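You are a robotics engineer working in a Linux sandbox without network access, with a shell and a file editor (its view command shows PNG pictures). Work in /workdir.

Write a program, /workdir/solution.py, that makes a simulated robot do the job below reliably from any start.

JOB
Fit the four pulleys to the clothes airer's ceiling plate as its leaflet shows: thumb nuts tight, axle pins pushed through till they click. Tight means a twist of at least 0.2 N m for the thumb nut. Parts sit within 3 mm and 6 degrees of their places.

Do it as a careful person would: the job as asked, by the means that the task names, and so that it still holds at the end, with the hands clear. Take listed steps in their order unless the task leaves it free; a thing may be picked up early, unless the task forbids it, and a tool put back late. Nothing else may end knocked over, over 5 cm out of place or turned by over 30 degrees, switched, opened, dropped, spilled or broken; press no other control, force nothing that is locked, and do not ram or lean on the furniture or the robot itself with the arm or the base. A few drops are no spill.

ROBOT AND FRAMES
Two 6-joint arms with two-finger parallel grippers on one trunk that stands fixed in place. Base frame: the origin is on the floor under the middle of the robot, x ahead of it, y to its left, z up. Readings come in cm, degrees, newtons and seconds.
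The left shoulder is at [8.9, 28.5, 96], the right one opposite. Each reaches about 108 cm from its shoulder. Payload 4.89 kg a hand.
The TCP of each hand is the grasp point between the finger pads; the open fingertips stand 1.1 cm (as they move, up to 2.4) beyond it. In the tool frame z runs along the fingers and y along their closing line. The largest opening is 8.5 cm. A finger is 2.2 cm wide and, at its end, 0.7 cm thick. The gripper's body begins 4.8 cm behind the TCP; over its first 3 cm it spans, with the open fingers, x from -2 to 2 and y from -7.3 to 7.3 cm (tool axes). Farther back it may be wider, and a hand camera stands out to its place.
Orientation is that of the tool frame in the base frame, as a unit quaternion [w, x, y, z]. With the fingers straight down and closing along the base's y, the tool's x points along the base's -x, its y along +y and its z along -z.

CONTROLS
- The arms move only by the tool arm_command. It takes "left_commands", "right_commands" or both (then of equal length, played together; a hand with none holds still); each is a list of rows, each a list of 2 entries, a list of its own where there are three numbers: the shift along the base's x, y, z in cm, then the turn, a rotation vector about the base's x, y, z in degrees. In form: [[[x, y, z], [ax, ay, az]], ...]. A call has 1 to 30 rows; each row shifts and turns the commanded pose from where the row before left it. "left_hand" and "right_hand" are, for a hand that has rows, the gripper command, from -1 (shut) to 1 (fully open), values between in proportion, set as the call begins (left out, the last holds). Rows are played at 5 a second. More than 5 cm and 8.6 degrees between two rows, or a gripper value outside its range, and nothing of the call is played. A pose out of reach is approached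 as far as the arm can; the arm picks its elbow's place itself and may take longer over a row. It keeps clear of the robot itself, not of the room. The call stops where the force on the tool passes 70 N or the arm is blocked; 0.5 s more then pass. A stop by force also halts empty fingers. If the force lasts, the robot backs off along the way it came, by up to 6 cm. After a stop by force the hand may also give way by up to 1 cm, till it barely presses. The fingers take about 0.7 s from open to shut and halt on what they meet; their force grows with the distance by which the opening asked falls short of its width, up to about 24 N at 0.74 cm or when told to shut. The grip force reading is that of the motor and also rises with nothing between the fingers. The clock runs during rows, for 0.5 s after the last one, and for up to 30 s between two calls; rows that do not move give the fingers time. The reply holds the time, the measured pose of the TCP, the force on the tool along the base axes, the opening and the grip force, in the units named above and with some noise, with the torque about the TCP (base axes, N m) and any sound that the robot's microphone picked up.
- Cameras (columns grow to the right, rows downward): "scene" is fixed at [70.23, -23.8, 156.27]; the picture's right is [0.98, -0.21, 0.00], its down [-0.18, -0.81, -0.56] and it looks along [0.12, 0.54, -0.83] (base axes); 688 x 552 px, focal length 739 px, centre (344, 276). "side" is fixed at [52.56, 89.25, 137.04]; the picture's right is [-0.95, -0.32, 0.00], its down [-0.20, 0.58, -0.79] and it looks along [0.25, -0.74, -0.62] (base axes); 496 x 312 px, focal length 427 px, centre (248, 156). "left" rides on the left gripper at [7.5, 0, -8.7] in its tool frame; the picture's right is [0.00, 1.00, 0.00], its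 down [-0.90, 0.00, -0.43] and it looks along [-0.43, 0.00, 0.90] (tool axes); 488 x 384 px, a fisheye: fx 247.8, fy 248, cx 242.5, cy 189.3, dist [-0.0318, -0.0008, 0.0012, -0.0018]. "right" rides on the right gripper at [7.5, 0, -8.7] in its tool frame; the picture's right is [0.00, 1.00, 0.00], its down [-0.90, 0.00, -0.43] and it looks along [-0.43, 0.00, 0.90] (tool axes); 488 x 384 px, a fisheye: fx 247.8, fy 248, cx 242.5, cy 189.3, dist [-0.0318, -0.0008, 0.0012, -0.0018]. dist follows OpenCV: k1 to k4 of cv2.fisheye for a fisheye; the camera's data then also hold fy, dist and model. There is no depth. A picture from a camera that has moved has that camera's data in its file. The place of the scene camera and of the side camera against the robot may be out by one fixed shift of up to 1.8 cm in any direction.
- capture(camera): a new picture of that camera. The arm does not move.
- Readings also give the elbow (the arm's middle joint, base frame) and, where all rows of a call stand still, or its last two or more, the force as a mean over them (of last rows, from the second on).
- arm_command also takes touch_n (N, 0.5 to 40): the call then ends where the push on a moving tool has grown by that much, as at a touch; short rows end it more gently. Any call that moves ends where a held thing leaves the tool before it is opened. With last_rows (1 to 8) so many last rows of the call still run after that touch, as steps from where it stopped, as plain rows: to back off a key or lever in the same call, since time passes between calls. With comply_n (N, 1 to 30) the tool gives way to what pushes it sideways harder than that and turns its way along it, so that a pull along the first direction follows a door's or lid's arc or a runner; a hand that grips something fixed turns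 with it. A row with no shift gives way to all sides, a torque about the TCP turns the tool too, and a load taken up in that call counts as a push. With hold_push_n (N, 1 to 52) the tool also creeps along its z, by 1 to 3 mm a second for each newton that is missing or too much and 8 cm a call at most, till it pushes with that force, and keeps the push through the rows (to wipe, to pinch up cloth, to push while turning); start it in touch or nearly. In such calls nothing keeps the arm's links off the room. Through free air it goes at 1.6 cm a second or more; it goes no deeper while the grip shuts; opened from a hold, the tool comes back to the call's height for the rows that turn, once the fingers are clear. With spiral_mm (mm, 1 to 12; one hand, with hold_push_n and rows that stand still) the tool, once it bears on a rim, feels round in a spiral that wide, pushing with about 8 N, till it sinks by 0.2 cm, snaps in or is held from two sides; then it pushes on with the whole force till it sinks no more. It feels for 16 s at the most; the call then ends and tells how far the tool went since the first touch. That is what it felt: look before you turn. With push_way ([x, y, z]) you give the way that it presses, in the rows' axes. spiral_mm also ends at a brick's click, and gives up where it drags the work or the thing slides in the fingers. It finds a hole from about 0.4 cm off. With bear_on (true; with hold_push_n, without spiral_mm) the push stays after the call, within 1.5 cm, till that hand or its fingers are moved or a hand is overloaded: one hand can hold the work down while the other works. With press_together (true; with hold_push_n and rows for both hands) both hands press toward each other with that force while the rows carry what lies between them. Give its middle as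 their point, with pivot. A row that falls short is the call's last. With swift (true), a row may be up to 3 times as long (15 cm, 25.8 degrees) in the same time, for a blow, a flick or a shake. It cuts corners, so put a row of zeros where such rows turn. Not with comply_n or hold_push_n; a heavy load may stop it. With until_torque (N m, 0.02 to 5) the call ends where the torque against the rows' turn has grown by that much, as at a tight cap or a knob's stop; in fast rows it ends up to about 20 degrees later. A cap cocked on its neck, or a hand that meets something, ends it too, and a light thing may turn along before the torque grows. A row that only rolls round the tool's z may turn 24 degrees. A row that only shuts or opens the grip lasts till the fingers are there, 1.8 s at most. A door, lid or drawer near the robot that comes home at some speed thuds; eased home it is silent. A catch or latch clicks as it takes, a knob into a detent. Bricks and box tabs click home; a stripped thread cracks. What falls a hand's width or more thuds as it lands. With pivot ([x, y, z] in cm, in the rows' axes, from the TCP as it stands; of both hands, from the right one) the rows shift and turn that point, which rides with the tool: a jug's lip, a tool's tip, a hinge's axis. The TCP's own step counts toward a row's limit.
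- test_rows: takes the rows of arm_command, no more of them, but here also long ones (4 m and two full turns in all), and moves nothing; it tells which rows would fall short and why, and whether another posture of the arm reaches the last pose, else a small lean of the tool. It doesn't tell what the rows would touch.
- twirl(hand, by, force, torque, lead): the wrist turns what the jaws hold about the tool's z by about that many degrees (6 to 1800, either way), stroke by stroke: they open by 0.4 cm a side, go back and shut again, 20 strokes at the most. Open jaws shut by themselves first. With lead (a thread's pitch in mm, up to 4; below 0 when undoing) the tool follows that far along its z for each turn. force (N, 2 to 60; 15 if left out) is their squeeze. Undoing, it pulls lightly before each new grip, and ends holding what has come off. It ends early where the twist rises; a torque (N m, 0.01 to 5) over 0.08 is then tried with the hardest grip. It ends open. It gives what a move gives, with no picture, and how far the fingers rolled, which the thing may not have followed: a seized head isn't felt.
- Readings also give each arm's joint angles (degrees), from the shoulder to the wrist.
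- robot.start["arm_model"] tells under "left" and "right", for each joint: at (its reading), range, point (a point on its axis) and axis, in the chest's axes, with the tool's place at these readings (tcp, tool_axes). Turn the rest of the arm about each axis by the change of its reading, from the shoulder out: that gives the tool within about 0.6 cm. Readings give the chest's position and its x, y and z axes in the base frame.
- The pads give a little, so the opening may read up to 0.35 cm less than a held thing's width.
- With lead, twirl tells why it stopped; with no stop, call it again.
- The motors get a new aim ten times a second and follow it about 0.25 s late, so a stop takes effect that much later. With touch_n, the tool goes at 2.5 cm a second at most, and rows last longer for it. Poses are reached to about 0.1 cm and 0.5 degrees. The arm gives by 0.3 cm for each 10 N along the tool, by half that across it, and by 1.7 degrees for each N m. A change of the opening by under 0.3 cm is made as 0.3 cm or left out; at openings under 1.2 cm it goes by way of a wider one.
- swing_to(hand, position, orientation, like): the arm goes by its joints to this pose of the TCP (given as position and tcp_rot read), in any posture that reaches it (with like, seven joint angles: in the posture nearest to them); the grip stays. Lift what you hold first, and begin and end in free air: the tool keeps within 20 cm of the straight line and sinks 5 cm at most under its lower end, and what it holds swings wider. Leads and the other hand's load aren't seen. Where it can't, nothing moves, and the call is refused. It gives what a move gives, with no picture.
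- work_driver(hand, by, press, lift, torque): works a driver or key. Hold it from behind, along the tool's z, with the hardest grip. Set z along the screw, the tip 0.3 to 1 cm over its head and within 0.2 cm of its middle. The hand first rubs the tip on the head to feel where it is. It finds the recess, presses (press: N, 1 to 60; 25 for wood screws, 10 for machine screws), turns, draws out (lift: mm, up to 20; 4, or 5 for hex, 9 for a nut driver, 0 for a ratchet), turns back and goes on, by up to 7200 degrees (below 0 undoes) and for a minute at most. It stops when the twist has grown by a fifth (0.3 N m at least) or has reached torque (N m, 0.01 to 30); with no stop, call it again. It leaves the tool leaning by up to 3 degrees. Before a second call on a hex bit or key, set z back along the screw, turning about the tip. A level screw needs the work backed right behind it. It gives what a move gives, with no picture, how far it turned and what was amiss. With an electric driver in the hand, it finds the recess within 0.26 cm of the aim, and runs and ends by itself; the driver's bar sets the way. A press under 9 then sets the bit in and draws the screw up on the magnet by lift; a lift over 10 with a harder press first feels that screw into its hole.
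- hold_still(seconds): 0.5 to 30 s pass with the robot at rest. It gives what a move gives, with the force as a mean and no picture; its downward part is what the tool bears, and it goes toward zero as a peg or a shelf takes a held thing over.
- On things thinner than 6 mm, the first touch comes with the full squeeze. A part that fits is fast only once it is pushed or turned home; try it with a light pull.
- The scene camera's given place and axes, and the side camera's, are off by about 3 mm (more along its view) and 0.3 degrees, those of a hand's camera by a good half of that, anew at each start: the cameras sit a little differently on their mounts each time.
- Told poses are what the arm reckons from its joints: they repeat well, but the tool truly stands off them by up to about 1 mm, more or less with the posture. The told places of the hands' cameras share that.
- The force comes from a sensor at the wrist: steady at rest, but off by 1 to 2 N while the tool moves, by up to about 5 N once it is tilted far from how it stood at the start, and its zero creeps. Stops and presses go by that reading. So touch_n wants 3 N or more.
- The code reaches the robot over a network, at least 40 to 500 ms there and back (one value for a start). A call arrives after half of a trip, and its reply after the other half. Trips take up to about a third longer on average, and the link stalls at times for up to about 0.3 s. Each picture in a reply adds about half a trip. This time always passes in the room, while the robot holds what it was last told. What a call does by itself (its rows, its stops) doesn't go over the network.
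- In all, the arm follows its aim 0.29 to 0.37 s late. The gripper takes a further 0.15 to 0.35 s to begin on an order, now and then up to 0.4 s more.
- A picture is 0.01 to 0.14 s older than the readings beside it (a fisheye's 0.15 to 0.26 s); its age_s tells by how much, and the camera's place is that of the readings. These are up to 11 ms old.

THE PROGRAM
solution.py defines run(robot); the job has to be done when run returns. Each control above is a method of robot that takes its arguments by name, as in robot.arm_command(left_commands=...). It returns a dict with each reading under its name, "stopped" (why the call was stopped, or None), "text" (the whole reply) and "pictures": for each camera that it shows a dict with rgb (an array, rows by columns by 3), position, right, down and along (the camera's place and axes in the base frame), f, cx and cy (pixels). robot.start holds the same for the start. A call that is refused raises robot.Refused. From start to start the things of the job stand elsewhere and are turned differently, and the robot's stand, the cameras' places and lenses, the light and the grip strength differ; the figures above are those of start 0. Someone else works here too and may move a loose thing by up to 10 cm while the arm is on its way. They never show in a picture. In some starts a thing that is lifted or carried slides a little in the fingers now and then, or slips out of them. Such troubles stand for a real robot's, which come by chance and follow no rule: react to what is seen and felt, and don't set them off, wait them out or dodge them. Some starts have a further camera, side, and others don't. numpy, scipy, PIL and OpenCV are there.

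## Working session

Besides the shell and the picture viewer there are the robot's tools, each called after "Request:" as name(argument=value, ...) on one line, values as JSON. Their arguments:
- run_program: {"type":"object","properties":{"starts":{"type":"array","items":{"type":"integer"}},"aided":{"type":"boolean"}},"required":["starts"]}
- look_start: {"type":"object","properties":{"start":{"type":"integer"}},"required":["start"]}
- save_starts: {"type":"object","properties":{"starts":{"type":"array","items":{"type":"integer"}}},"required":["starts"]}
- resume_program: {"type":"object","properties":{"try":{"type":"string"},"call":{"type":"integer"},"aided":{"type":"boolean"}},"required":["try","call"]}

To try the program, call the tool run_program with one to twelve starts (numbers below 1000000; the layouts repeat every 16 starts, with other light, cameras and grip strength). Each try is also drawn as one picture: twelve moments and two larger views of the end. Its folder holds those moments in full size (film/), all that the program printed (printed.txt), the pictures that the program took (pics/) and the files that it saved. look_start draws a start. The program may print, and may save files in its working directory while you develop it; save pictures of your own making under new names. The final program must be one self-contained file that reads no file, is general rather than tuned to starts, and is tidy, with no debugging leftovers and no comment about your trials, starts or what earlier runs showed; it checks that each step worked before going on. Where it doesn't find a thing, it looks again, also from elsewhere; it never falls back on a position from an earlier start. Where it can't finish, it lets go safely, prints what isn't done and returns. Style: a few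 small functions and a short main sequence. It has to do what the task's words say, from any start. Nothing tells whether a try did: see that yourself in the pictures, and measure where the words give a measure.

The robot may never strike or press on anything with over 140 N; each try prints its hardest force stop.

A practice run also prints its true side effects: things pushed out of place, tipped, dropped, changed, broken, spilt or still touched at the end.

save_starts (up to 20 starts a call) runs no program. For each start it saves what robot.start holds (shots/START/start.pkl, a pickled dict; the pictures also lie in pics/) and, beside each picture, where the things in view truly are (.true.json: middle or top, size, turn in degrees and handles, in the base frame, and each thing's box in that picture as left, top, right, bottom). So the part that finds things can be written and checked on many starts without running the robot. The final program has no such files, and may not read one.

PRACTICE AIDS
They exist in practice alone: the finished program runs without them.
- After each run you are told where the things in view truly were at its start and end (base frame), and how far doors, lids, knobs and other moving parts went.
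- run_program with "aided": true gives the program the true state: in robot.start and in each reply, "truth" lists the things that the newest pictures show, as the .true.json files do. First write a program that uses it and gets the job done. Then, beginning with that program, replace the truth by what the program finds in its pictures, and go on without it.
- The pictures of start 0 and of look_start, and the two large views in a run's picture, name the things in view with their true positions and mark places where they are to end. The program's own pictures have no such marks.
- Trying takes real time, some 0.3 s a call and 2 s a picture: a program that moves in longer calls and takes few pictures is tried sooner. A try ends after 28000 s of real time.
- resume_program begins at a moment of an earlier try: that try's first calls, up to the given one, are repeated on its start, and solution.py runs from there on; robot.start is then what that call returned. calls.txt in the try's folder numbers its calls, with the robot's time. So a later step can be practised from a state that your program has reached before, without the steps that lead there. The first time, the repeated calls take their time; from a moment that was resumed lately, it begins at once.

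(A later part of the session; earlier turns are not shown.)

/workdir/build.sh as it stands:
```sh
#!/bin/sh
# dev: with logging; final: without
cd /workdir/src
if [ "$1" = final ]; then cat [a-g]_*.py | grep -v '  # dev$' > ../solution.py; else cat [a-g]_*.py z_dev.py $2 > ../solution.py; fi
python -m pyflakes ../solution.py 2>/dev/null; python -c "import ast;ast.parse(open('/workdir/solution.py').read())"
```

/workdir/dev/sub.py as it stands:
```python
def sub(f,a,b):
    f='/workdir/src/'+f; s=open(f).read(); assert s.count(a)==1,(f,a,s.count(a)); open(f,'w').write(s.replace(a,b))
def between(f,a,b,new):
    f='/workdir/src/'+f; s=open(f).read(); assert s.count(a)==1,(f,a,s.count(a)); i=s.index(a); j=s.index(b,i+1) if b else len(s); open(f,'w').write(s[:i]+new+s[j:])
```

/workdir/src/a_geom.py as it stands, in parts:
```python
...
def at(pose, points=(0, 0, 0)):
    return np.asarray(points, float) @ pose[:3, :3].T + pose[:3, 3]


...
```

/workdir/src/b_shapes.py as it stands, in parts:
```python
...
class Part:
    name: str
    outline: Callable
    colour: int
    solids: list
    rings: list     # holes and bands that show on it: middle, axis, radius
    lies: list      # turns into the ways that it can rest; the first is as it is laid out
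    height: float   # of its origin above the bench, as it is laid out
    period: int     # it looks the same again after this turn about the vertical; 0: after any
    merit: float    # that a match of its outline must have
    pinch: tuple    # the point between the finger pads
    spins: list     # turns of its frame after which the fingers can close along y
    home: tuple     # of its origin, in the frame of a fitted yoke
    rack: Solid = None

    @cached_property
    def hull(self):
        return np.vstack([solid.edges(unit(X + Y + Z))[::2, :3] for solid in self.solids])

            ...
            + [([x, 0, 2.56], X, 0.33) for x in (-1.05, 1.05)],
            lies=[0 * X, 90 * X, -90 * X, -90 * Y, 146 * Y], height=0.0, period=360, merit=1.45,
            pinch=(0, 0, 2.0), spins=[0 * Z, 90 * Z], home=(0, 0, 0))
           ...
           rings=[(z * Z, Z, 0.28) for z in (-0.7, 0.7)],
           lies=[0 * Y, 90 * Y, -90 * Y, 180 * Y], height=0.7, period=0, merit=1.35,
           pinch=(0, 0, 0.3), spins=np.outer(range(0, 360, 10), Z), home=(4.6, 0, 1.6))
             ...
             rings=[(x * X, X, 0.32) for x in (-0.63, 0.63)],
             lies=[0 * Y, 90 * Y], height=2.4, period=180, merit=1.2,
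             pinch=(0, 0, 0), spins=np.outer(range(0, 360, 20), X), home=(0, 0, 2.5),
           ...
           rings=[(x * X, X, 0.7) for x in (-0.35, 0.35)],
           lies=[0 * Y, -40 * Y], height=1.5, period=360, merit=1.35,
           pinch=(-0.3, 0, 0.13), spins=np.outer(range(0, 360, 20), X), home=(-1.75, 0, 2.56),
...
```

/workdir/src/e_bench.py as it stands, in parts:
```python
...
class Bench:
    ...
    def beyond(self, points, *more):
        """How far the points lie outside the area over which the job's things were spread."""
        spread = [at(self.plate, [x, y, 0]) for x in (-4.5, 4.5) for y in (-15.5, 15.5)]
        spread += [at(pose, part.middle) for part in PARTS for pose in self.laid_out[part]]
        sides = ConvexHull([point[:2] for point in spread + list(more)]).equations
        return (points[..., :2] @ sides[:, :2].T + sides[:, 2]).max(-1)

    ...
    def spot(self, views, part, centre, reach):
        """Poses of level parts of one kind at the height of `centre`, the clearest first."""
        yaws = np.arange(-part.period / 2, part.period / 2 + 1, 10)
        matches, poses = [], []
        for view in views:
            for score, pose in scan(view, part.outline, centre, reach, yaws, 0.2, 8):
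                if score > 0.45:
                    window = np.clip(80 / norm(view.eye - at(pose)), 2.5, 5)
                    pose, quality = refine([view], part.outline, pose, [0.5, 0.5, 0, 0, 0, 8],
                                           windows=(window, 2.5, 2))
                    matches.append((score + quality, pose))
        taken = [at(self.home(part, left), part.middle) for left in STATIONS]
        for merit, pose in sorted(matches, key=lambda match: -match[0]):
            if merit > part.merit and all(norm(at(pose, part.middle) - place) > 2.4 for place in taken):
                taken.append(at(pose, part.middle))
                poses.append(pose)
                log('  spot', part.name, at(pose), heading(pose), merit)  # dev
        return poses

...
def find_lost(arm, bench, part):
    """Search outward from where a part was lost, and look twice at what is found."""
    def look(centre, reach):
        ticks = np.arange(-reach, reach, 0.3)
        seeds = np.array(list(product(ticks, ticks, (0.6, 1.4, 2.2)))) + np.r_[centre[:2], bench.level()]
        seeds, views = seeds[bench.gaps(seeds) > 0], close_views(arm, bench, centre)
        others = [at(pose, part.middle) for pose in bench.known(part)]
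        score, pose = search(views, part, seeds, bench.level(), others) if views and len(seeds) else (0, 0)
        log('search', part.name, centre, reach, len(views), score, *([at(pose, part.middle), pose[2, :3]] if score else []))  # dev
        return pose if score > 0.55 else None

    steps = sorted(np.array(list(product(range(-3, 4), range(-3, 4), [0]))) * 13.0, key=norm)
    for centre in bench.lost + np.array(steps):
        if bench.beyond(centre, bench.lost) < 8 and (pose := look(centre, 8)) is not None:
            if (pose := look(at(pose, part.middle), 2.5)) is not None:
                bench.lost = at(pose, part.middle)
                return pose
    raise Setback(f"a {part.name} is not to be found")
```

```bash
cd /workdir/dev && python - <<'EOF'
from sub import *
sub('b_shapes.py','''    merit: float    # that a match of its outline must have
''','''    merits: tuple   # that a match must have: of its outline when level, of its edges in any lie
''')
sub('b_shapes.py','period=360, merit=1.45,','period=360, merits=(1.45, 0.62),')
sub('b_shapes.py','period=0, merit=1.35,','period=0, merits=(1.35, 0.88),')
sub('b_shapes.py','period=180, merit=1.2,','period=180, merits=(1.2, 0.74),')
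sub('b_shapes.py','period=360, merit=1.35,','period=360, merits=(1.35, 0.63),')
sub('e_bench.py','if merit > part.merit and','if merit > part.merits[0] and')
sub('e_bench.py','    def look(centre, reach):','    def look(centre, reach, merit):')
sub('e_bench.py','return pose if score > 0.55 else None','return pose if score > merit else None')
sub('e_bench.py','''        if bench.beyond(centre, bench.lost) < 8 and (pose := look(centre, 8)) is not None:
            if (pose := look(at(pose, part.middle), 2.5)) is not None:
                bench.lost = at(pose, part.middle)
                return pose
''','''        pose = look(centre, 8, 0.85 * part.merits[1]) if bench.beyond(centre, bench.lost) < 8 else None
        if pose is not None and (pose := look(at(pose, part.middle), 2.5, part.merits[1])) is not None:
            bench.lost = at(pose, part.middle)
            return pose
''')
EOF
cd /workdir && grep -n "\.merit\b" src/*.py; ./build.sh; ls runs | tail -5
```

```text
019_start231
019_start232
019_start233
019_start234
019_start235
```

Request:
run_program(starts=[304,305,306,307,309,310,313,314,315,317,318,319], aided=true)

```text
start 304: the program ran to its end; ended at 1542 s after 886 calls; force stops 0; side effects: none; picture: runs/020_start304/film.png
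truly, at the start (base frame, cm): ceiling plate middle [78.5, 26.3, 72.9], turned -86.0 degrees; pulley yoke middle [93.1, 42.5, 73.7], turned -67.0 degrees; pulley wheel middle [69.9, 47.8, 74.4], turned -92.0 degrees; pulley yoke middle [94.8, 31.6, 73.7], turned -120.0 degrees; pulley wheel middle [74.9, 47.6, 74.4], turned -92.0 degrees; pulley yoke middle [93.7, 24.6, 73.7], turned -96.0 degrees; pulley wheel middle [79.9, 47.4, 74.4], turned -92.0 degrees; pulley yoke middle [97.0, 17.8, 73.7], turned -110.0 degrees; pulley wheel middle [84.9, 47.3, 74.4], turned -92.0 degrees; thumb nut middle [88.0, 10.5, 72.7], turned 164.0 degrees; axle pin middle [65.4, 37.0, 73.5], turned -88.0 degrees; thumb nut middle [102.0, 10.6, 72.7], turned -117.0 degrees; axle pin middle [65.5, 32.0, 73.5], turned -88.0 degrees; thumb nut middle [69.7, 6.0, 72.7], turned -36.0 degrees; axle pin middle [65.7, 27.0, 73.5], turned -88.0 degrees; thumb nut middle [75.6, 6.5, 72.7], turned 133.0 degrees
truly, at the end (base frame, cm): ceiling plate middle [78.9, 26.3, 72.9], turned -86.0 degrees; pulley yoke middle [78.4, 37.1, 74.1], turned -86.0 degrees; pulley wheel middle [77.4, 15.3, 74.9], turned -87.0 degrees; pulley yoke middle [79.9, 15.5, 74.1], turned -87.0 degrees; pulley wheel middle [76.0, 36.9, 74.9], turned -86.0 degrees; pulley yoke middle [78.9, 29.9, 74.1], turned -86.0 degrees; pulley wheel middle [76.4, 29.7, 74.9], turned -86.0 degrees; pulley yoke middle [79.4, 22.7, 74.1], turned -86.0 degrees; pulley wheel middle [76.9, 22.6, 74.9], turned -86.0 degrees; thumb nut middle [80.5, 37.2, 73.4], turned 173.0 degrees; axle pin middle [75.5, 36.9, 75.0], turned -86.0 degrees; thumb nut middle [82.0, 15.6, 73.4], turned -114.0 degrees; axle pin middle [65.6, 32.1,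 73.5], turned -88.0 degrees; thumb nut middle [81.5, 22.8, 73.4], turned -25.0 degrees; axle pin middle [65.7, 27.1, 73.5], turned -88.0 degrees; thumb nut middle [81.0, 30.0, 73.4], turned 153.0 degrees
While trying to set yoke 3: the fingers missed the yoke.
While trying to set yoke 4: the yoke is not in its place.
While trying to tighten thumb nut 3: the thumb nut does not get tight.
While trying to tighten thumb nut 3: the thumb nut does not get tight.
While trying to tighten thumb nut 4: the thumb nut does not get tight.
While trying to fit axle pin 1: the axle pin did not click home.
While trying to fit axle pin 1: the axle pin did not click home.
While trying to fit axle pin 1: the axle pin did not click home.
While trying to fit axle pin 1: the axle pin did not click home.
While trying to fit axle pin 1: the axle pin did not click home.
Not done: fit axle pin 1, fit axle pin 2, fit axle pin 3, fit axle pin 4
END 1541.5

start 305: the program ran to its end; ended at 1424 s after 725 calls; force stops 0; side effects: none; picture: runs/020_start305/film.png
truly, at the start (base frame, cm): ceiling plate middle [81.7, 18.0, 72.9], turned -95.0 degrees; pulley yoke middle [90.7, 39.2, 73.7], turned -125.0 degrees; pulley wheel middle [67.2, 46.5, 74.4], turned -89.0 degrees; pulley yoke middle [93.0, 26.1, 73.7], turned -90.0 degrees; pulley wheel middle [72.2, 46.6, 74.4], turned -89.0 degrees; pulley yoke middle [92.8, 18.5, 73.7], turned -102.0 degrees; pulley wheel middle [77.2, 46.7, 74.4], turned -89.0 degrees; pulley yoke middle [92.6, 10.5, 73.7], turned -92.0 degrees; pulley wheel middle [82.2, 46.8, 74.4], turned -89.0 degrees; thumb nut middle [93.2, 4.1, 72.7], turned 123.0 degrees; axle pin middle [71.2, 36.1, 73.5], turned -87.0 degrees; thumb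 nut middle [70.8, 0.4, 72.7], turned -91.0 degrees; axle pin middle [71.5, 31.1, 73.5], turned -87.0 degrees; thumb nut middle [62.8, 19.3, 72.7], turned -38.0 degrees; axle pin middle [71.7, 26.1, 73.5], turned -87.0 degrees; thumb nut middle [64.5, 7.8, 72.7], turned 122.0 degrees
truly, at the end (base frame, cm): ceiling plate middle [81.5, 17.7, 72.9], turned -96.0 degrees; pulley yoke middle [80.5, 6.9, 74.1], turned -96.0 degrees; pulley wheel middle [78.0, 7.1, 74.9], turned -96.0 degrees; pulley yoke middle [82.8, 28.3, 74.1], turned -96.0 degrees; pulley wheel middle [78.8, 14.3, 74.9], turned -96.0 degrees; pulley yoke middle [82.1, 21.3, 74.1], turned -96.0 degrees; pulley wheel middle [79.5, 21.5, 74.9], turned -96.0 degrees; pulley yoke middle [81.3, 14.1, 74.1], turned -96.0 degrees; pulley wheel middle [80.3, 28.6, 74.9], turned -96.0 degrees; thumb nut middle [84.1, 21.0, 73.4], turned 116.0 degrees; axle pin middle [77.6, 7.2, 75.0], turned -96.0 degrees; thumb nut middle [83.4, 13.8, 73.4], turned -14.0 degrees; axle pin middle [79.9, 28.6, 75.0], turned -96.0 degrees; thumb nut middle [84.9, 28.2, 73.4], turned -44.0 degrees; axle pin middle [78.4, 14.4, 75.0], turned -96.0 degrees; thumb nut middle [82.7, 6.7, 73.4], turned 121.0 degrees
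While trying to screw thumb nut 3 on: the part slipped out of the fingers.
While trying to fit axle pin 4: the axle pin did not click home.
While trying to fit axle pin 4: the axle pin did not click home.
END 1423.5

start 306: the program ran to its end; ended at 1623 s after 860 calls; force stops 0; side effects: none; picture: runs/020_start306/film.png
truly, at the start (base frame, cm): ceiling plate middle [82.5, 18.5, 72.9], turned -89.0 degrees; pulley yoke middle [95.8, 26.5, 73.7], turned -99.0 degrees; pulley wheel middle [70.7, 38.9, 74.4], turned -83.0 degrees; pulley yoke middle [93.9, 19.7, 73.7], turned -77.0 degrees; pulley wheel middle [75.7, 39.6, 74.4], turned -83.0 degrees; pulley yoke middle [94.9, 12.6, 73.7], turned -86.0 degrees; pulley wheel middle [80.7, 40.2, 74.4], turned -83.0 degrees; pulley yoke middle [97.4, 4.6, 73.7], turned -81.0 degrees; pulley wheel middle [85.6, 40.9, 74.4], turned -83.0 degrees; thumb nut middle [72.3, -0.2, 72.7], turned 32.0 degrees; axle pin middle [68.1, 25.0, 73.5], turned -90.0 degrees; thumb nut middle [62.0, 13.3, 72.7], turned -133.0 degrees; axle pin middle [68.1, 20.0, 73.5], turned -90.0 degrees; thumb nut middle [96.4, -2.3, 72.7], turned 19.0 degrees; axle pin middle [68.1, 15.0, 73.5], turned -90.0 degrees; thumb nut middle [74.4, 16.8, 72.7], turned -71.0 degrees
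truly, at the end (base frame, cm): ceiling plate middle [82.7, 18.8, 72.9], turned -90.0 degrees; pulley yoke middle [83.0, 29.6, 74.1], turned -91.0 degrees; pulley wheel middle [80.3, 15.2, 74.9], turned -90.0 degrees; pulley yoke middle [82.9, 22.4, 74.1], turned -91.0 degrees; pulley wheel middle [80.4, 22.4, 74.9], turned -91.0 degrees; pulley yoke middle [82.9, 15.2, 74.1], turned -90.0 degrees; pulley wheel middle [80.5, 29.7, 74.9], turned -92.0 degrees; pulley yoke middle [82.9, 8.0, 74.1], turned -90.0 degrees; pulley wheel middle [80.3, 8.0, 74.9], turned -90.0 degrees; thumb nut middle [85.0, 15.2, 73.4], turned 37.0 degrees; axle pin middle [80.1, 29.7, 75.0], turned -91.0 degrees; thumb nut middle [85.0, 22.4, 73.4], turned -167.0 degrees; axle pin middle [80.0, 22.4, 75.0], turned -91.0 degrees; thumb nut middle [84.9, 8.0, 73.4], turned 18.0 degrees; axle pin middle [80.0, 15.2, 75.0], turned -90.0 degrees; thumb nut middle [85.1, 29.6, 73.4], turned -72.0 degrees
While trying to set yoke 1: the part slipped out of the fingers.
While trying to set wheel 1: the wheel did not go down into its place.
While trying to set wheel 1: the wheel did not go down into its place.
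While trying to set wheel 4: the wheel did not go down into its place.
While trying to fit axle pin 3: the axle pin did not click home.
While trying to fit axle pin 3: the axle pin did not click home.
END 1623.4

start 307: the program ran to its end; ended at 1473 s after 692 calls; force stops 0; side effects: none; picture: runs/020_start307/film.png
truly, at the start (base frame, cm): ceiling plate middle [86.3, 17.5, 72.9], turned -90.0 degrees; pulley yoke middle [98.2, 30.1, 73.7], turned -98.0 degrees; pulley wheel middle [83.4, 38.2, 74.4], turned -89.0 degrees; pulley yoke middle [96.1, 21.2, 73.7], turned -77.0 degrees; pulley wheel middle [88.4, 38.3, 74.4], turned -89.0 degrees; pulley yoke middle [98.8, 15.6, 73.7], turned -89.0 degrees; pulley wheel middle [93.4, 38.3, 74.4], turned -89.0 degrees; pulley yoke middle [97.0, 2.0, 73.7], turned -101.0 degrees; pulley wheel middle [98.4, 38.4, 74.4], turned -89.0 degrees; thumb nut middle [79.4, -2.6, 72.7], turned -119.0 degrees; axle pin middle [74.8, 27.6, 73.5], turned -82.0 degrees; thumb nut middle [77.6, 5.2, 72.7], turned -53.0 degrees; axle pin middle [75.5, 22.6, 73.5], turned -82.0 degrees; thumb nut middle [70.6, -1.3, 72.7], turned -2.0 degrees; axle pin middle [76.2, 17.6, 73.5], turned -82.0 degrees; thumb nut middle [68.6, 7.0, 72.7], turned 124.0 degrees
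truly, at the end (base frame, cm): ceiling plate middle [86.9, 17.7, 72.9], turned -92.0 degrees; pulley yoke middle [87.5, 28.5, 74.1], turned -93.0 degrees; pulley wheel middle [84.9, 28.6, 74.9], turned -93.0 degrees; pulley yoke middle [87.2, 21.4, 74.1], turned -92.0 degrees; pulley wheel middle [84.4, 14.2, 74.9], turned -92.0 degrees; pulley yoke middle [87.0, 14.1, 74.1], turned -92.0 degrees; pulley wheel middle [84.6, 21.5, 74.9], turned -92.0 degrees; pulley yoke middle [86.7, 6.9, 74.1], turned -92.0 degrees; pulley wheel middle [84.1, 7.0, 74.9], turned -92.0 degrees; thumb nut middle [89.1, 14.1, 73.4], turned -141.0 degrees; axle pin middle [84.5, 28.6, 75.0], turned -93.0 degrees; thumb nut middle [89.6, 28.4, 73.4], turned -65.0 degrees; axle pin middle [84.2, 21.5, 75.0], turned -92.0 degrees; thumb nut middle [88.8, 6.9, 73.4], turned 4.0 degrees; axle pin middle [83.8, 7.1, 75.0], turned -92.0 degrees; thumb nut middle [89.3, 21.3, 73.4], turned 95.0 degrees
While trying to set wheel 2: the wheel did not go down into its place.
While trying to fit axle pin 2: the axle pin did not go through.
END 1472.4

start 309: the program ran to its end; ended at 1747 s after 884 calls; force stops 0; side effects: none; picture: runs/020_start309/film.png
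truly, at the start (base frame, cm): ceiling plate middle [81.1, 11.6, 72.9], turned 92.0 degrees; pulley yoke middle [96.4, 28.0, 73.7], turned -108.0 degrees; pulley wheel middle [72.7, 40.9, 74.4], turned -95.0 degrees; pulley yoke middle [82.1, 32.5, 73.7], turned -100.0 degrees; pulley wheel middle [77.6, 40.4, 74.4], turned -95.0 degrees; pulley yoke middle [93.5, 12.8, 73.7], turned -104.0 degrees; pulley wheel middle [82.6, 40.0, 74.4], turned -95.0 degrees; pulley yoke middle [92.7, 7.2, 73.7], turned -87.0 degrees; pulley wheel middle [87.6, 39.5, 74.4], turned -95.0 degrees; thumb nut middle [67.7, -2.0, 72.7], turned -20.0 degrees; axle pin middle [69.5, 31.9, 73.5], turned -93.0 degrees; thumb nut middle [68.4, 8.8, 72.7], turned -176.0 degrees; axle pin middle [69.2, 26.9, 73.5], turned -93.0 degrees; thumb nut middle [104.6, -3.9, 72.7], turned -136.0 degrees; axle pin middle [68.9, 21.9, 73.5], turned -93.0 degrees; thumb nut middle [98.5, -2.6, 72.7], turned 134.0 degrees
truly, at the end (base frame, cm): ceiling plate middle [80.0, 11.5, 72.9], turned 94.0 degrees; pulley yoke middle [80.5, 0.7, 74.1], turned 94.0 degrees; pulley wheel middle [82.9, 0.9, 74.9], turned -86.0 degrees; pulley yoke middle [79.0, 22.2, 74.1], turned 94.0 degrees; pulley wheel middle [82.5, 8.1, 74.9], turned -86.0 degrees; pulley yoke middle [79.6, 15.1, 74.1], turned 93.0 degrees; pulley wheel middle [81.6, 22.4, 74.9], turned -86.0 degrees; pulley yoke middle [80.0, 7.9, 74.1], turned 94.0 degrees; pulley wheel middle [82.1, 15.2, 74.9], turned -87.0 degrees; thumb nut middle [77.4, 15.0, 73.4], turned 5.0 degrees; axle pin middle [83.4, 0.9, 75.0], turned 94.0 degrees; thumb nut middle [77.0, 22.2, 73.4], turned -156.0 degrees; axle pin middle [82.9, 8.1, 75.0], turned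 94.0 degrees; thumb nut middle [78.4, 0.6, 73.4], turned -59.0 degrees; axle pin middle [82.5, 15.2, 75.0], turned 93.0 degrees; thumb nut middle [77.9, 7.8, 73.4], turned 154.0 degrees
While trying to tighten thumb nut 2: the thumb nut does not get tight.
While trying to fit axle pin 2: the axle pin is out of reach.
While trying to fit axle pin 4: the axle pin did not click home.
While trying to fit axle pin 4: the axle pin did not click home.
While trying to fit axle pin 4: the axle pin did not click home.
While trying to fit axle pin 4: the axle pin did not click home.
While trying to fit axle pin 4: the axle pin did not click home.
Not done: fit axle pin 4
END 1746.7

start 310: the program ran to its end; ended at 1066 s after 626 calls; force stops 0; side effects: none; picture: runs/020_start310/film.png
truly, at the start (base frame, cm): ceiling plate middle [81.4, 28.4, 72.9], turned -94.0 degrees; pulley yoke middle [93.4, 43.3, 73.7], turned -77.0 degrees; pulley wheel middle [70.1, 52.1, 74.4], turned -92.0 degrees; pulley yoke middle [92.1, 31.1, 73.7], turned -94.0 degrees; pulley wheel middle [75.1, 51.9, 74.4], turned -92.0 degrees; pulley yoke middle [93.0, 23.9, 73.7], turned -90.0 degrees; pulley wheel middle [80.1, 51.8, 74.4], turned -92.0 degrees; pulley yoke middle [92.1, 14.9, 73.7], turned -96.0 degrees; pulley wheel middle [85.1, 51.6, 74.4], turned -92.0 degrees; thumb nut middle [85.0, 6.6, 72.7], turned 27.0 degrees; axle pin middle [68.0, 24.2, 73.5], turned -97.0 degrees; thumb nut middle [66.7, 38.5, 72.7], turned 84.0 degrees; axle pin middle [67.3, 19.2, 73.5], turned -97.0 degrees; thumb nut middle [77.9, 8.5, 72.7], turned 28.0 degrees; axle pin middle [66.7, 14.3, 73.5], turned -97.0 degrees; thumb nut middle [64.0, 2.6, 72.7], turned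 -80.0 degrees
truly, at the end (base frame, cm): ceiling plate middle [81.9, 28.6, 72.9], turned -97.0 degrees; pulley yoke middle [83.4, 39.3, 74.1], turned -97.0 degrees; pulley wheel middle [78.4, 18.2, 74.9], turned -97.0 degrees; pulley yoke middle [82.5, 32.2, 74.1], turned -96.0 degrees; pulley wheel middle [80.0, 32.5, 74.9], turned -96.0 degrees; pulley yoke middle [81.7, 25.1, 74.1], turned -97.0 degrees; pulley wheel middle [80.9, 39.6, 74.9], turned -97.0 degrees; pulley yoke middle [80.9, 17.9, 74.1], turned -97.0 degrees; pulley wheel middle [79.2, 25.3, 74.9], turned -97.0 degrees; thumb nut middle [83.8, 24.8, 73.4], turned 18.0 degrees; axle pin middle [80.5, 39.6, 75.0], turned -97.0 degrees; thumb nut middle [85.5, 39.1, 73.4], turned 58.0 degrees; axle pin middle [79.6, 32.5, 75.0], turned -96.0 degrees; thumb nut middle [84.6, 31.9, 73.4], turned 30.0 degrees; axle pin middle [78.8, 25.4, 75.0], turned -97.0 degrees; thumb nut middle [83.0, 17.6, 73.4], turned -79.0 degrees
END 1066.5

start 313: the program ran to its end; ended at 1167 s after 621 calls; force stops 0; side effects: none; picture: runs/020_start313/film.png
truly, at the start (base frame, cm): ceiling plate middle [75.4, 23.6, 72.9], turned -79.0 degrees; pulley yoke middle [92.1, 35.5, 73.7], turned -81.0 degrees; pulley wheel middle [68.7, 45.4, 74.4], turned -90.0 degrees; pulley yoke middle [91.5, 27.4, 73.7], turned -118.0 degrees; pulley wheel middle [73.7, 45.4, 74.4], turned -90.0 degrees; pulley yoke middle [88.9, 18.3, 73.7], turned -99.0 degrees; pulley wheel middle [78.7, 45.4, 74.4], turned -90.0 degrees; pulley yoke middle [88.0, 11.7, 73.7], turned -90.0 degrees; pulley wheel middle [83.7, 45.5, 74.4], turned -90.0 degrees; thumb nut middle [68.9, -0.1, 72.7], turned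 -10.0 degrees; axle pin middle [61.7, 34.2, 73.5], turned -89.0 degrees; thumb nut middle [60.7, 14.0, 72.7], turned 17.0 degrees; axle pin middle [61.8, 29.2, 73.5], turned -89.0 degrees; thumb nut middle [85.9, 4.1, 72.7], turned 170.0 degrees; axle pin middle [61.9, 24.2, 73.5], turned -89.0 degrees; thumb nut middle [64.0, 4.3, 72.7], turned -178.0 degrees
truly, at the end (base frame, cm): ceiling plate middle [75.7, 23.9, 72.9], turned -81.0 degrees; pulley yoke middle [74.1, 34.6, 74.1], turned -81.0 degrees; pulley wheel middle [72.8, 27.0, 74.9], turned -81.0 degrees; pulley yoke middle [77.6, 13.3, 74.1], turned -81.0 degrees; pulley wheel middle [71.7, 34.2, 74.9], turned -81.0 degrees; pulley yoke middle [75.3, 27.4, 74.1], turned -81.0 degrees; pulley wheel middle [74.0, 20.0, 74.9], turned -80.0 degrees; pulley yoke middle [76.5, 20.4, 74.1], turned -80.0 degrees; pulley wheel middle [75.1, 12.9, 74.9], turned -81.0 degrees; thumb nut middle [79.7, 13.6, 73.4], turned 14.0 degrees; axle pin middle [71.2, 34.1, 75.0], turned -81.0 degrees; thumb nut middle [76.2, 34.9, 73.4], turned 36.0 degrees; axle pin middle [61.8, 29.2, 73.5], turned -89.0 degrees; thumb nut middle [77.4, 27.8, 73.4], turned -178.0 degrees; axle pin middle [61.9, 24.2, 73.5], turned -89.0 degrees; thumb nut middle [78.5, 20.7, 73.4], turned -165.0 degrees
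While trying to set yoke 4: the yoke did not go down into its place.
While trying to fit axle pin 1: the axle pin did not click home.
While trying to fit axle pin 1: the axle pin did not click home.
While trying to fit axle pin 1: the axle pin did not click home.
While trying to fit axle pin 1: the axle pin did not click home.
While trying to fit axle pin 1: the axle pin did not click home.
Not done: fit axle pin 1, fit axle pin 2, fit axle pin 3, fit axle pin 4
END 1167.0

start 314: the program ran to its end; ended at 1292 s after 671 calls; force stops 0; side effects: none; picture: runs/020_start314/film.png
truly, at the start (base frame, cm): ceiling plate middle [71.7, 17.9, 72.9], turned -91.0 degrees; pulley yoke middle [86.4, 28.4, 73.7], turned -70.0 degrees; pulley wheel middle [59.5, 38.6, 74.4], turned -86.0 degrees; pulley yoke middle [85.7, 20.4, 73.7], turned -120.0 degrees; pulley wheel middle [64.5, 39.0, 74.4], turned -86.0 degrees; pulley yoke middle [83.9, 12.5, 73.7], turned -82.0 degrees; pulley wheel middle [69.5, 39.3, 74.4], turned -86.0 degrees; pulley yoke middle [81.8, 6.1, 73.7], turned -86.0 degrees; pulley wheel middle [74.5, 39.7, 74.4], turned -86.0 degrees; thumb nut middle [57.9, 0.3, 72.7], turned -171.0 degrees; axle pin middle [59.8, 24.3, 73.5], turned -78.0 degrees; thumb nut middle [62.7, -0.1, 72.7], turned -6.0 degrees; axle pin middle [60.8, 19.4, 73.5], turned -78.0 degrees; thumb nut middle [62.9, -5.4, 72.7], turned 113.0 degrees; axle pin middle [61.9, 14.5, 73.5], turned -78.0 degrees; thumb nut middle [83.9, -3.1, 72.7], turned -90.0 degrees
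truly, at the end (base frame, cm): ceiling plate middle [71.7, 17.8, 72.9], turned -93.0 degrees; pulley yoke middle [72.4, 28.5, 74.1], turned -92.0 degrees; pulley wheel middle [68.8, 7.1, 74.9], turned -92.0 degrees; pulley yoke middle [72.1, 21.4, 74.1], turned -93.0 degrees; pulley wheel middle [69.5, 21.5, 74.9], turned -93.0 degrees; pulley yoke middle [71.7, 14.2, 74.1], turned -93.0 degrees; pulley wheel middle [69.9, 28.6, 74.9], turned -92.0 degrees; pulley yoke middle [71.3, 7.0, 74.1], turned -93.0 degrees; pulley wheel middle [69.2, 14.3, 74.9], turned -93.0 degrees; thumb nut middle [73.8, 14.0, 73.4], turned -159.0 degrees; axle pin middle [69.5, 28.7, 75.0], turned -92.0 degrees; thumb nut middle [74.5, 28.4, 73.4], turned 11.0 degrees; axle pin middle [69.1, 21.5, 75.0], turned -93.0 degrees; thumb nut middle [73.4, 6.9, 73.4], turned 124.0 degrees; axle pin middle [68.8, 14.3, 75.0], turned -93.0 degrees; thumb nut middle [74.2, 21.2, 73.4], turned -83.0 degrees
While trying to fit axle pin 2: the axle pin did not go through.
END 1291.7

start 315: the program ran to its end; ended at 1479 s after 807 calls; force stops 0; side effects: none; picture: runs/020_start315/film.png
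truly, at the start (base frame, cm): ceiling plate middle [77.2, 27.1, 72.9], turned -88.0 degrees; pulley yoke middle [88.5, 42.9, 73.7], turned -70.0 degrees; pulley wheel middle [62.6, 51.5, 74.4], turned -100.0 degrees; pulley yoke middle [87.5, 31.5, 73.7], turned -90.0 degrees; pulley wheel middle [67.5, 50.7, 74.4], turned -100.0 degrees; pulley yoke middle [87.9, 24.2, 73.7], turned -84.0 degrees; pulley wheel middle [72.4, 49.8, 74.4], turned -100.0 degrees; pulley yoke middle [87.4, 11.2, 73.7], turned -89.0 degrees; pulley wheel middle [77.4, 49.0, 74.4], turned -100.0 degrees; thumb nut middle [69.0, 5.7, 72.7], turned 100.0 degrees; axle pin middle [65.3, 32.5, 73.5], turned -94.0 degrees; thumb nut middle [64.1, 11.5, 72.7], turned 5.0 degrees; axle pin middle [64.9, 27.6, 73.5], turned -94.0 degrees; thumb nut middle [60.5, 6.3, 72.7], turned -22.0 degrees; axle pin middle [64.5, 22.6, 73.5], turned -94.0 degrees; thumb nut middle [88.7, 5.1, 72.7], turned 81.0 degrees
truly, at the end (base frame, cm): ceiling plate middle [77.5, 27.2, 72.9], turned -89.0 degrees; pulley yoke middle [77.9, 16.4, 74.1], turned -89.0 degrees; pulley wheel middle [75.3, 16.4, 74.9], turned -89.0 degrees; pulley yoke middle [77.6, 38.0, 74.1], turned -89.0 degrees; pulley wheel middle [75.2, 23.6, 74.9], turned -89.0 degrees; pulley yoke middle [77.7, 30.8, 74.1], turned -90.0 degrees; pulley wheel middle [75.1, 30.8, 74.9], turned -89.0 degrees; pulley yoke middle [77.8, 23.6, 74.1], turned -89.0 degrees; pulley wheel middle [75.1, 38.0, 74.9], turned -89.0 degrees; thumb nut middle [79.8, 30.9, 73.4], turned 118.0 degrees; axle pin middle [74.7, 38.0, 75.0], turned -89.0 degrees; thumb nut middle [79.7, 38.1, 73.4], turned 21.0 degrees; axle pin middle [74.7, 30.8, 75.0],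 turned -90.0 degrees; thumb nut middle [80.0, 16.5, 73.4], turned -10.0 degrees; axle pin middle [74.8, 23.5, 75.0], turned -89.0 degrees; thumb nut middle [79.9, 23.7, 73.4], turned 83.0 degrees
While trying to set yoke 4: the yoke did not go down into its place.
While trying to set wheel 4: no loose wheel is to be found.
While trying to fit axle pin 4: the axle pin did not click home.
While trying to fit axle pin 4: the axle pin did not click home.
While trying to fit axle pin 4: the axle pin did not click home.
END 1479.1

start 317: the program ran to its end; ended at 1368 s after 704 calls; force stops 0; side effects: none; picture: runs/020_start317/film.png
truly, at the start (base frame, cm): ceiling plate middle [81.3, 17.5, 72.9], turned -90.0 degrees; pulley yoke middle [92.4, 28.6, 73.7], turned -95.0 degrees; pulley wheel middle [67.0, 39.6, 74.4], turned -85.0 degrees; pulley yoke middle [93.9, 21.5, 73.7], turned -105.0 degrees; pulley wheel middle [71.9, 40.1, 74.4], turned -85.0 degrees; pulley yoke middle [94.8, 14.7, 73.7], turned -76.0 degrees; pulley wheel middle [76.9, 40.5, 74.4], turned -85.0 degrees; pulley yoke middle [91.8, 5.2, 73.7], turned -95.0 degrees; pulley wheel middle [81.9, 41.0, 74.4], turned -85.0 degrees; thumb nut middle [73.2, 4.1, 72.7], turned 89.0 degrees; axle pin middle [67.9, 26.9, 73.5], turned -94.0 degrees; thumb nut middle [68.4, -1.3, 72.7], turned 91.0 degrees; axle pin middle [67.5, 22.0, 73.5], turned -94.0 degrees; thumb nut middle [73.6, 13.3, 72.7], turned -32.0 degrees; axle pin middle [67.2, 17.0, 73.5], turned -94.0 degrees; thumb nut middle [81.7, -6.6, 72.7], turned -60.0 degrees
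truly, at the end (base frame, cm): ceiling plate middle [81.6, 17.7, 72.9], turned -90.0 degrees; pulley yoke middle [81.8, 28.6, 74.1], turned -90.0 degrees; pulley wheel middle [79.3, 7.0, 74.9], turned -90.0 degrees; pulley yoke middle [81.7, 21.3, 74.1], turned -90.0 degrees; pulley wheel middle [79.2, 14.2, 74.9], turned -90.0 degrees; pulley yoke middle [81.8, 7.0, 74.1], turned -90.0 degrees; pulley wheel middle [79.2, 28.6, 74.9], turned -90.0 degrees; pulley yoke middle [81.8, 14.2, 74.1], turned -90.0 degrees; pulley wheel middle [79.2, 21.3, 74.9], turned -90.0 degrees; thumb nut middle [83.9, 21.3, 73.4], turned 102.0 degrees; axle pin middle [78.8, 28.6, 75.0], turned -90.0 degrees; thumb nut middle [83.9, 6.9, 73.4], turned 101.0 degrees; axle pin middle [78.8, 21.3, 75.0], turned -90.0 degrees; thumb nut middle [83.8, 28.5, 73.4], turned -32.0 degrees; axle pin middle [78.9, 14.2, 75.0], turned -90.0 degrees; thumb nut middle [83.9, 14.1, 73.4], turned -50.0 degrees
While trying to set wheel 4: the wheel did not go down into its place.
While trying to fit axle pin 2: the axle pin did not click home.
While trying to fit axle pin 4: the axle pin did not click home.
END 1368.0

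start 318: the program ran to its end; ended at 1753 s after 830 calls; force stops 0; side effects: none; picture: runs/020_start318/film.png
truly, at the start (base frame, cm): ceiling plate middle [78.0, 23.2, 72.9], turned -90.0 degrees; pulley yoke middle [88.0, 33.3, 73.7], turned -90.0 degrees; pulley wheel middle [67.7, 46.4, 74.4], turned -96.0 degrees; pulley yoke middle [87.8, 26.9, 73.7], turned -89.0 degrees; pulley wheel middle [72.7, 45.8, 74.4], turned -96.0 degrees; pulley yoke middle [88.0, 18.9, 73.7], turned -90.0 degrees; pulley wheel middle [77.6, 45.2, 74.4], turned -96.0 degrees; pulley yoke middle [78.0, 4.0, 73.7], turned -91.0 degrees; pulley wheel middle [82.6, 44.7, 74.4], turned -96.0 degrees; thumb nut middle [68.4, 11.1, 72.7], turned 123.0 degrees; axle pin middle [59.4, 28.5, 73.5], turned -85.0 degrees; thumb nut middle [62.5, 1.0, 72.7], turned 174.0 degrees; axle pin middle [59.8, 23.5, 73.5], turned -85.0 degrees; thumb nut middle [88.6, 5.0, 72.7], turned -94.0 degrees; axle pin middle [60.2, 18.5, 73.5], turned -85.0 degrees; thumb nut middle [67.3, 27.5, 72.7], turned 9.0 degrees
truly, at the end (base frame, cm): ceiling plate middle [78.4, 23.4, 72.9], turned -90.0 degrees; pulley yoke middle [78.6, 34.2, 74.1], turned -91.0 degrees; pulley wheel middle [75.9, 12.7, 74.9], turned -91.0 degrees; pulley yoke middle [78.6, 27.0, 74.1], turned -90.0 degrees; pulley wheel middle [76.0, 19.8, 74.9], turned -91.0 degrees; pulley yoke middle [78.5, 19.8, 74.1], turned -91.0 degrees; pulley wheel middle [76.1, 34.3, 74.9], turned -91.0 degrees; pulley yoke middle [78.4, 12.6, 74.1], turned -91.0 degrees; pulley wheel middle [76.1, 27.0, 74.9], turned -90.0 degrees; thumb nut middle [80.7, 27.0, 73.4], turned 132.0 degrees; axle pin middle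 [75.7, 34.3, 75.0], turned -91.0 degrees; thumb nut middle [80.6, 12.6, 73.4], turned -172.0 degrees; axle pin middle [75.7, 27.0, 75.0], turned -90.0 degrees; thumb nut middle [80.6, 19.8, 73.4], turned -98.0 degrees; axle pin middle [75.6, 19.8, 75.0], turned -91.0 degrees; thumb nut middle [80.8, 34.2, 73.4], turned -6.0 degrees
While trying to set yoke 4: the part slipped out of the fingers.
While trying to fit axle pin 1: the axle pin did not click home.
While trying to fit axle pin 1: the axle pin did not click home.
While trying to fit axle pin 4: the axle pin did not click home.
While trying to fit axle pin 4: the axle pin did not click home.
While trying to fit axle pin 4: the axle pin did not click home.
While trying to fit axle pin 4: the axle pin did not click home.
END 1752.5

start 319: the program ran to its end; ended at 1047 s after 618 calls; force stops 0; side effects: none; picture: runs/020_start319/film.png
truly, at the start (base frame, cm): ceiling plate middle [74.9, 21.6, 72.9], turned -91.0 degrees; pulley yoke middle [90.5, 37.7, 73.7], turned -103.0 degrees; pulley wheel middle [66.5, 46.9, 74.4], turned -98.0 degrees; pulley yoke middle [90.6, 25.5, 73.7], turned -77.0 degrees; pulley wheel middle [71.5, 46.2, 74.4], turned -98.0 degrees; pulley yoke middle [85.3, 18.7, 73.7], turned -103.0 degrees; pulley wheel middle [76.4, 45.6, 74.4], turned -98.0 degrees; pulley yoke middle [92.7, 10.2, 73.7], turned -87.0 degrees; pulley wheel middle [81.4, 44.9, 74.4], turned -98.0 degrees; thumb nut middle [64.7, 4.6, 72.7], turned 155.0 degrees; axle pin middle [66.3, 36.4, 73.5], turned -95.0 degrees; thumb nut middle [89.7, 5.6, 72.7], turned -4.0 degrees; axle pin middle [65.8, 31.4, 73.5], turned -95.0 degrees; thumb nut middle [74.9, -1.2,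 72.7], turned 27.0 degrees; axle pin middle [65.4, 26.4, 73.5], turned -95.0 degrees; thumb nut middle [61.5, 12.3, 72.7], turned 137.0 degrees
truly, at the end (base frame, cm): ceiling plate middle [74.7, 21.3, 72.9], turned -92.0 degrees; pulley yoke middle [75.3, 32.2, 74.1], turned -92.0 degrees; pulley wheel middle [71.9, 10.6, 74.9], turned -92.0 degrees; pulley yoke middle [74.8, 17.8, 74.1], turned -93.0 degrees; pulley wheel middle [72.5, 25.0, 74.9], turned -92.0 degrees; pulley yoke middle [75.0, 24.9, 74.1], turned -92.0 degrees; pulley wheel middle [72.8, 32.3, 74.9], turned -92.0 degrees; pulley yoke middle [74.5, 10.5, 74.1], turned -92.0 degrees; pulley wheel middle [72.2, 17.9, 74.9], turned -93.0 degrees; thumb nut middle [76.8, 17.6, 73.4], turned 157.0 degrees; axle pin middle [71.6, 10.6, 75.0], turned -92.0 degrees; thumb nut middle [77.1, 24.8, 73.4], turned -3.0 degrees; axle pin middle [72.4, 32.3, 75.0], turned -92.0 degrees; thumb nut middle [76.5, 10.5, 73.4], turned 31.0 degrees; axle pin middle [72.1, 25.0, 75.0], turned -92.0 degrees; thumb nut middle [77.4, 32.0, 73.4], turned 145.0 degrees
END 1047.3
```

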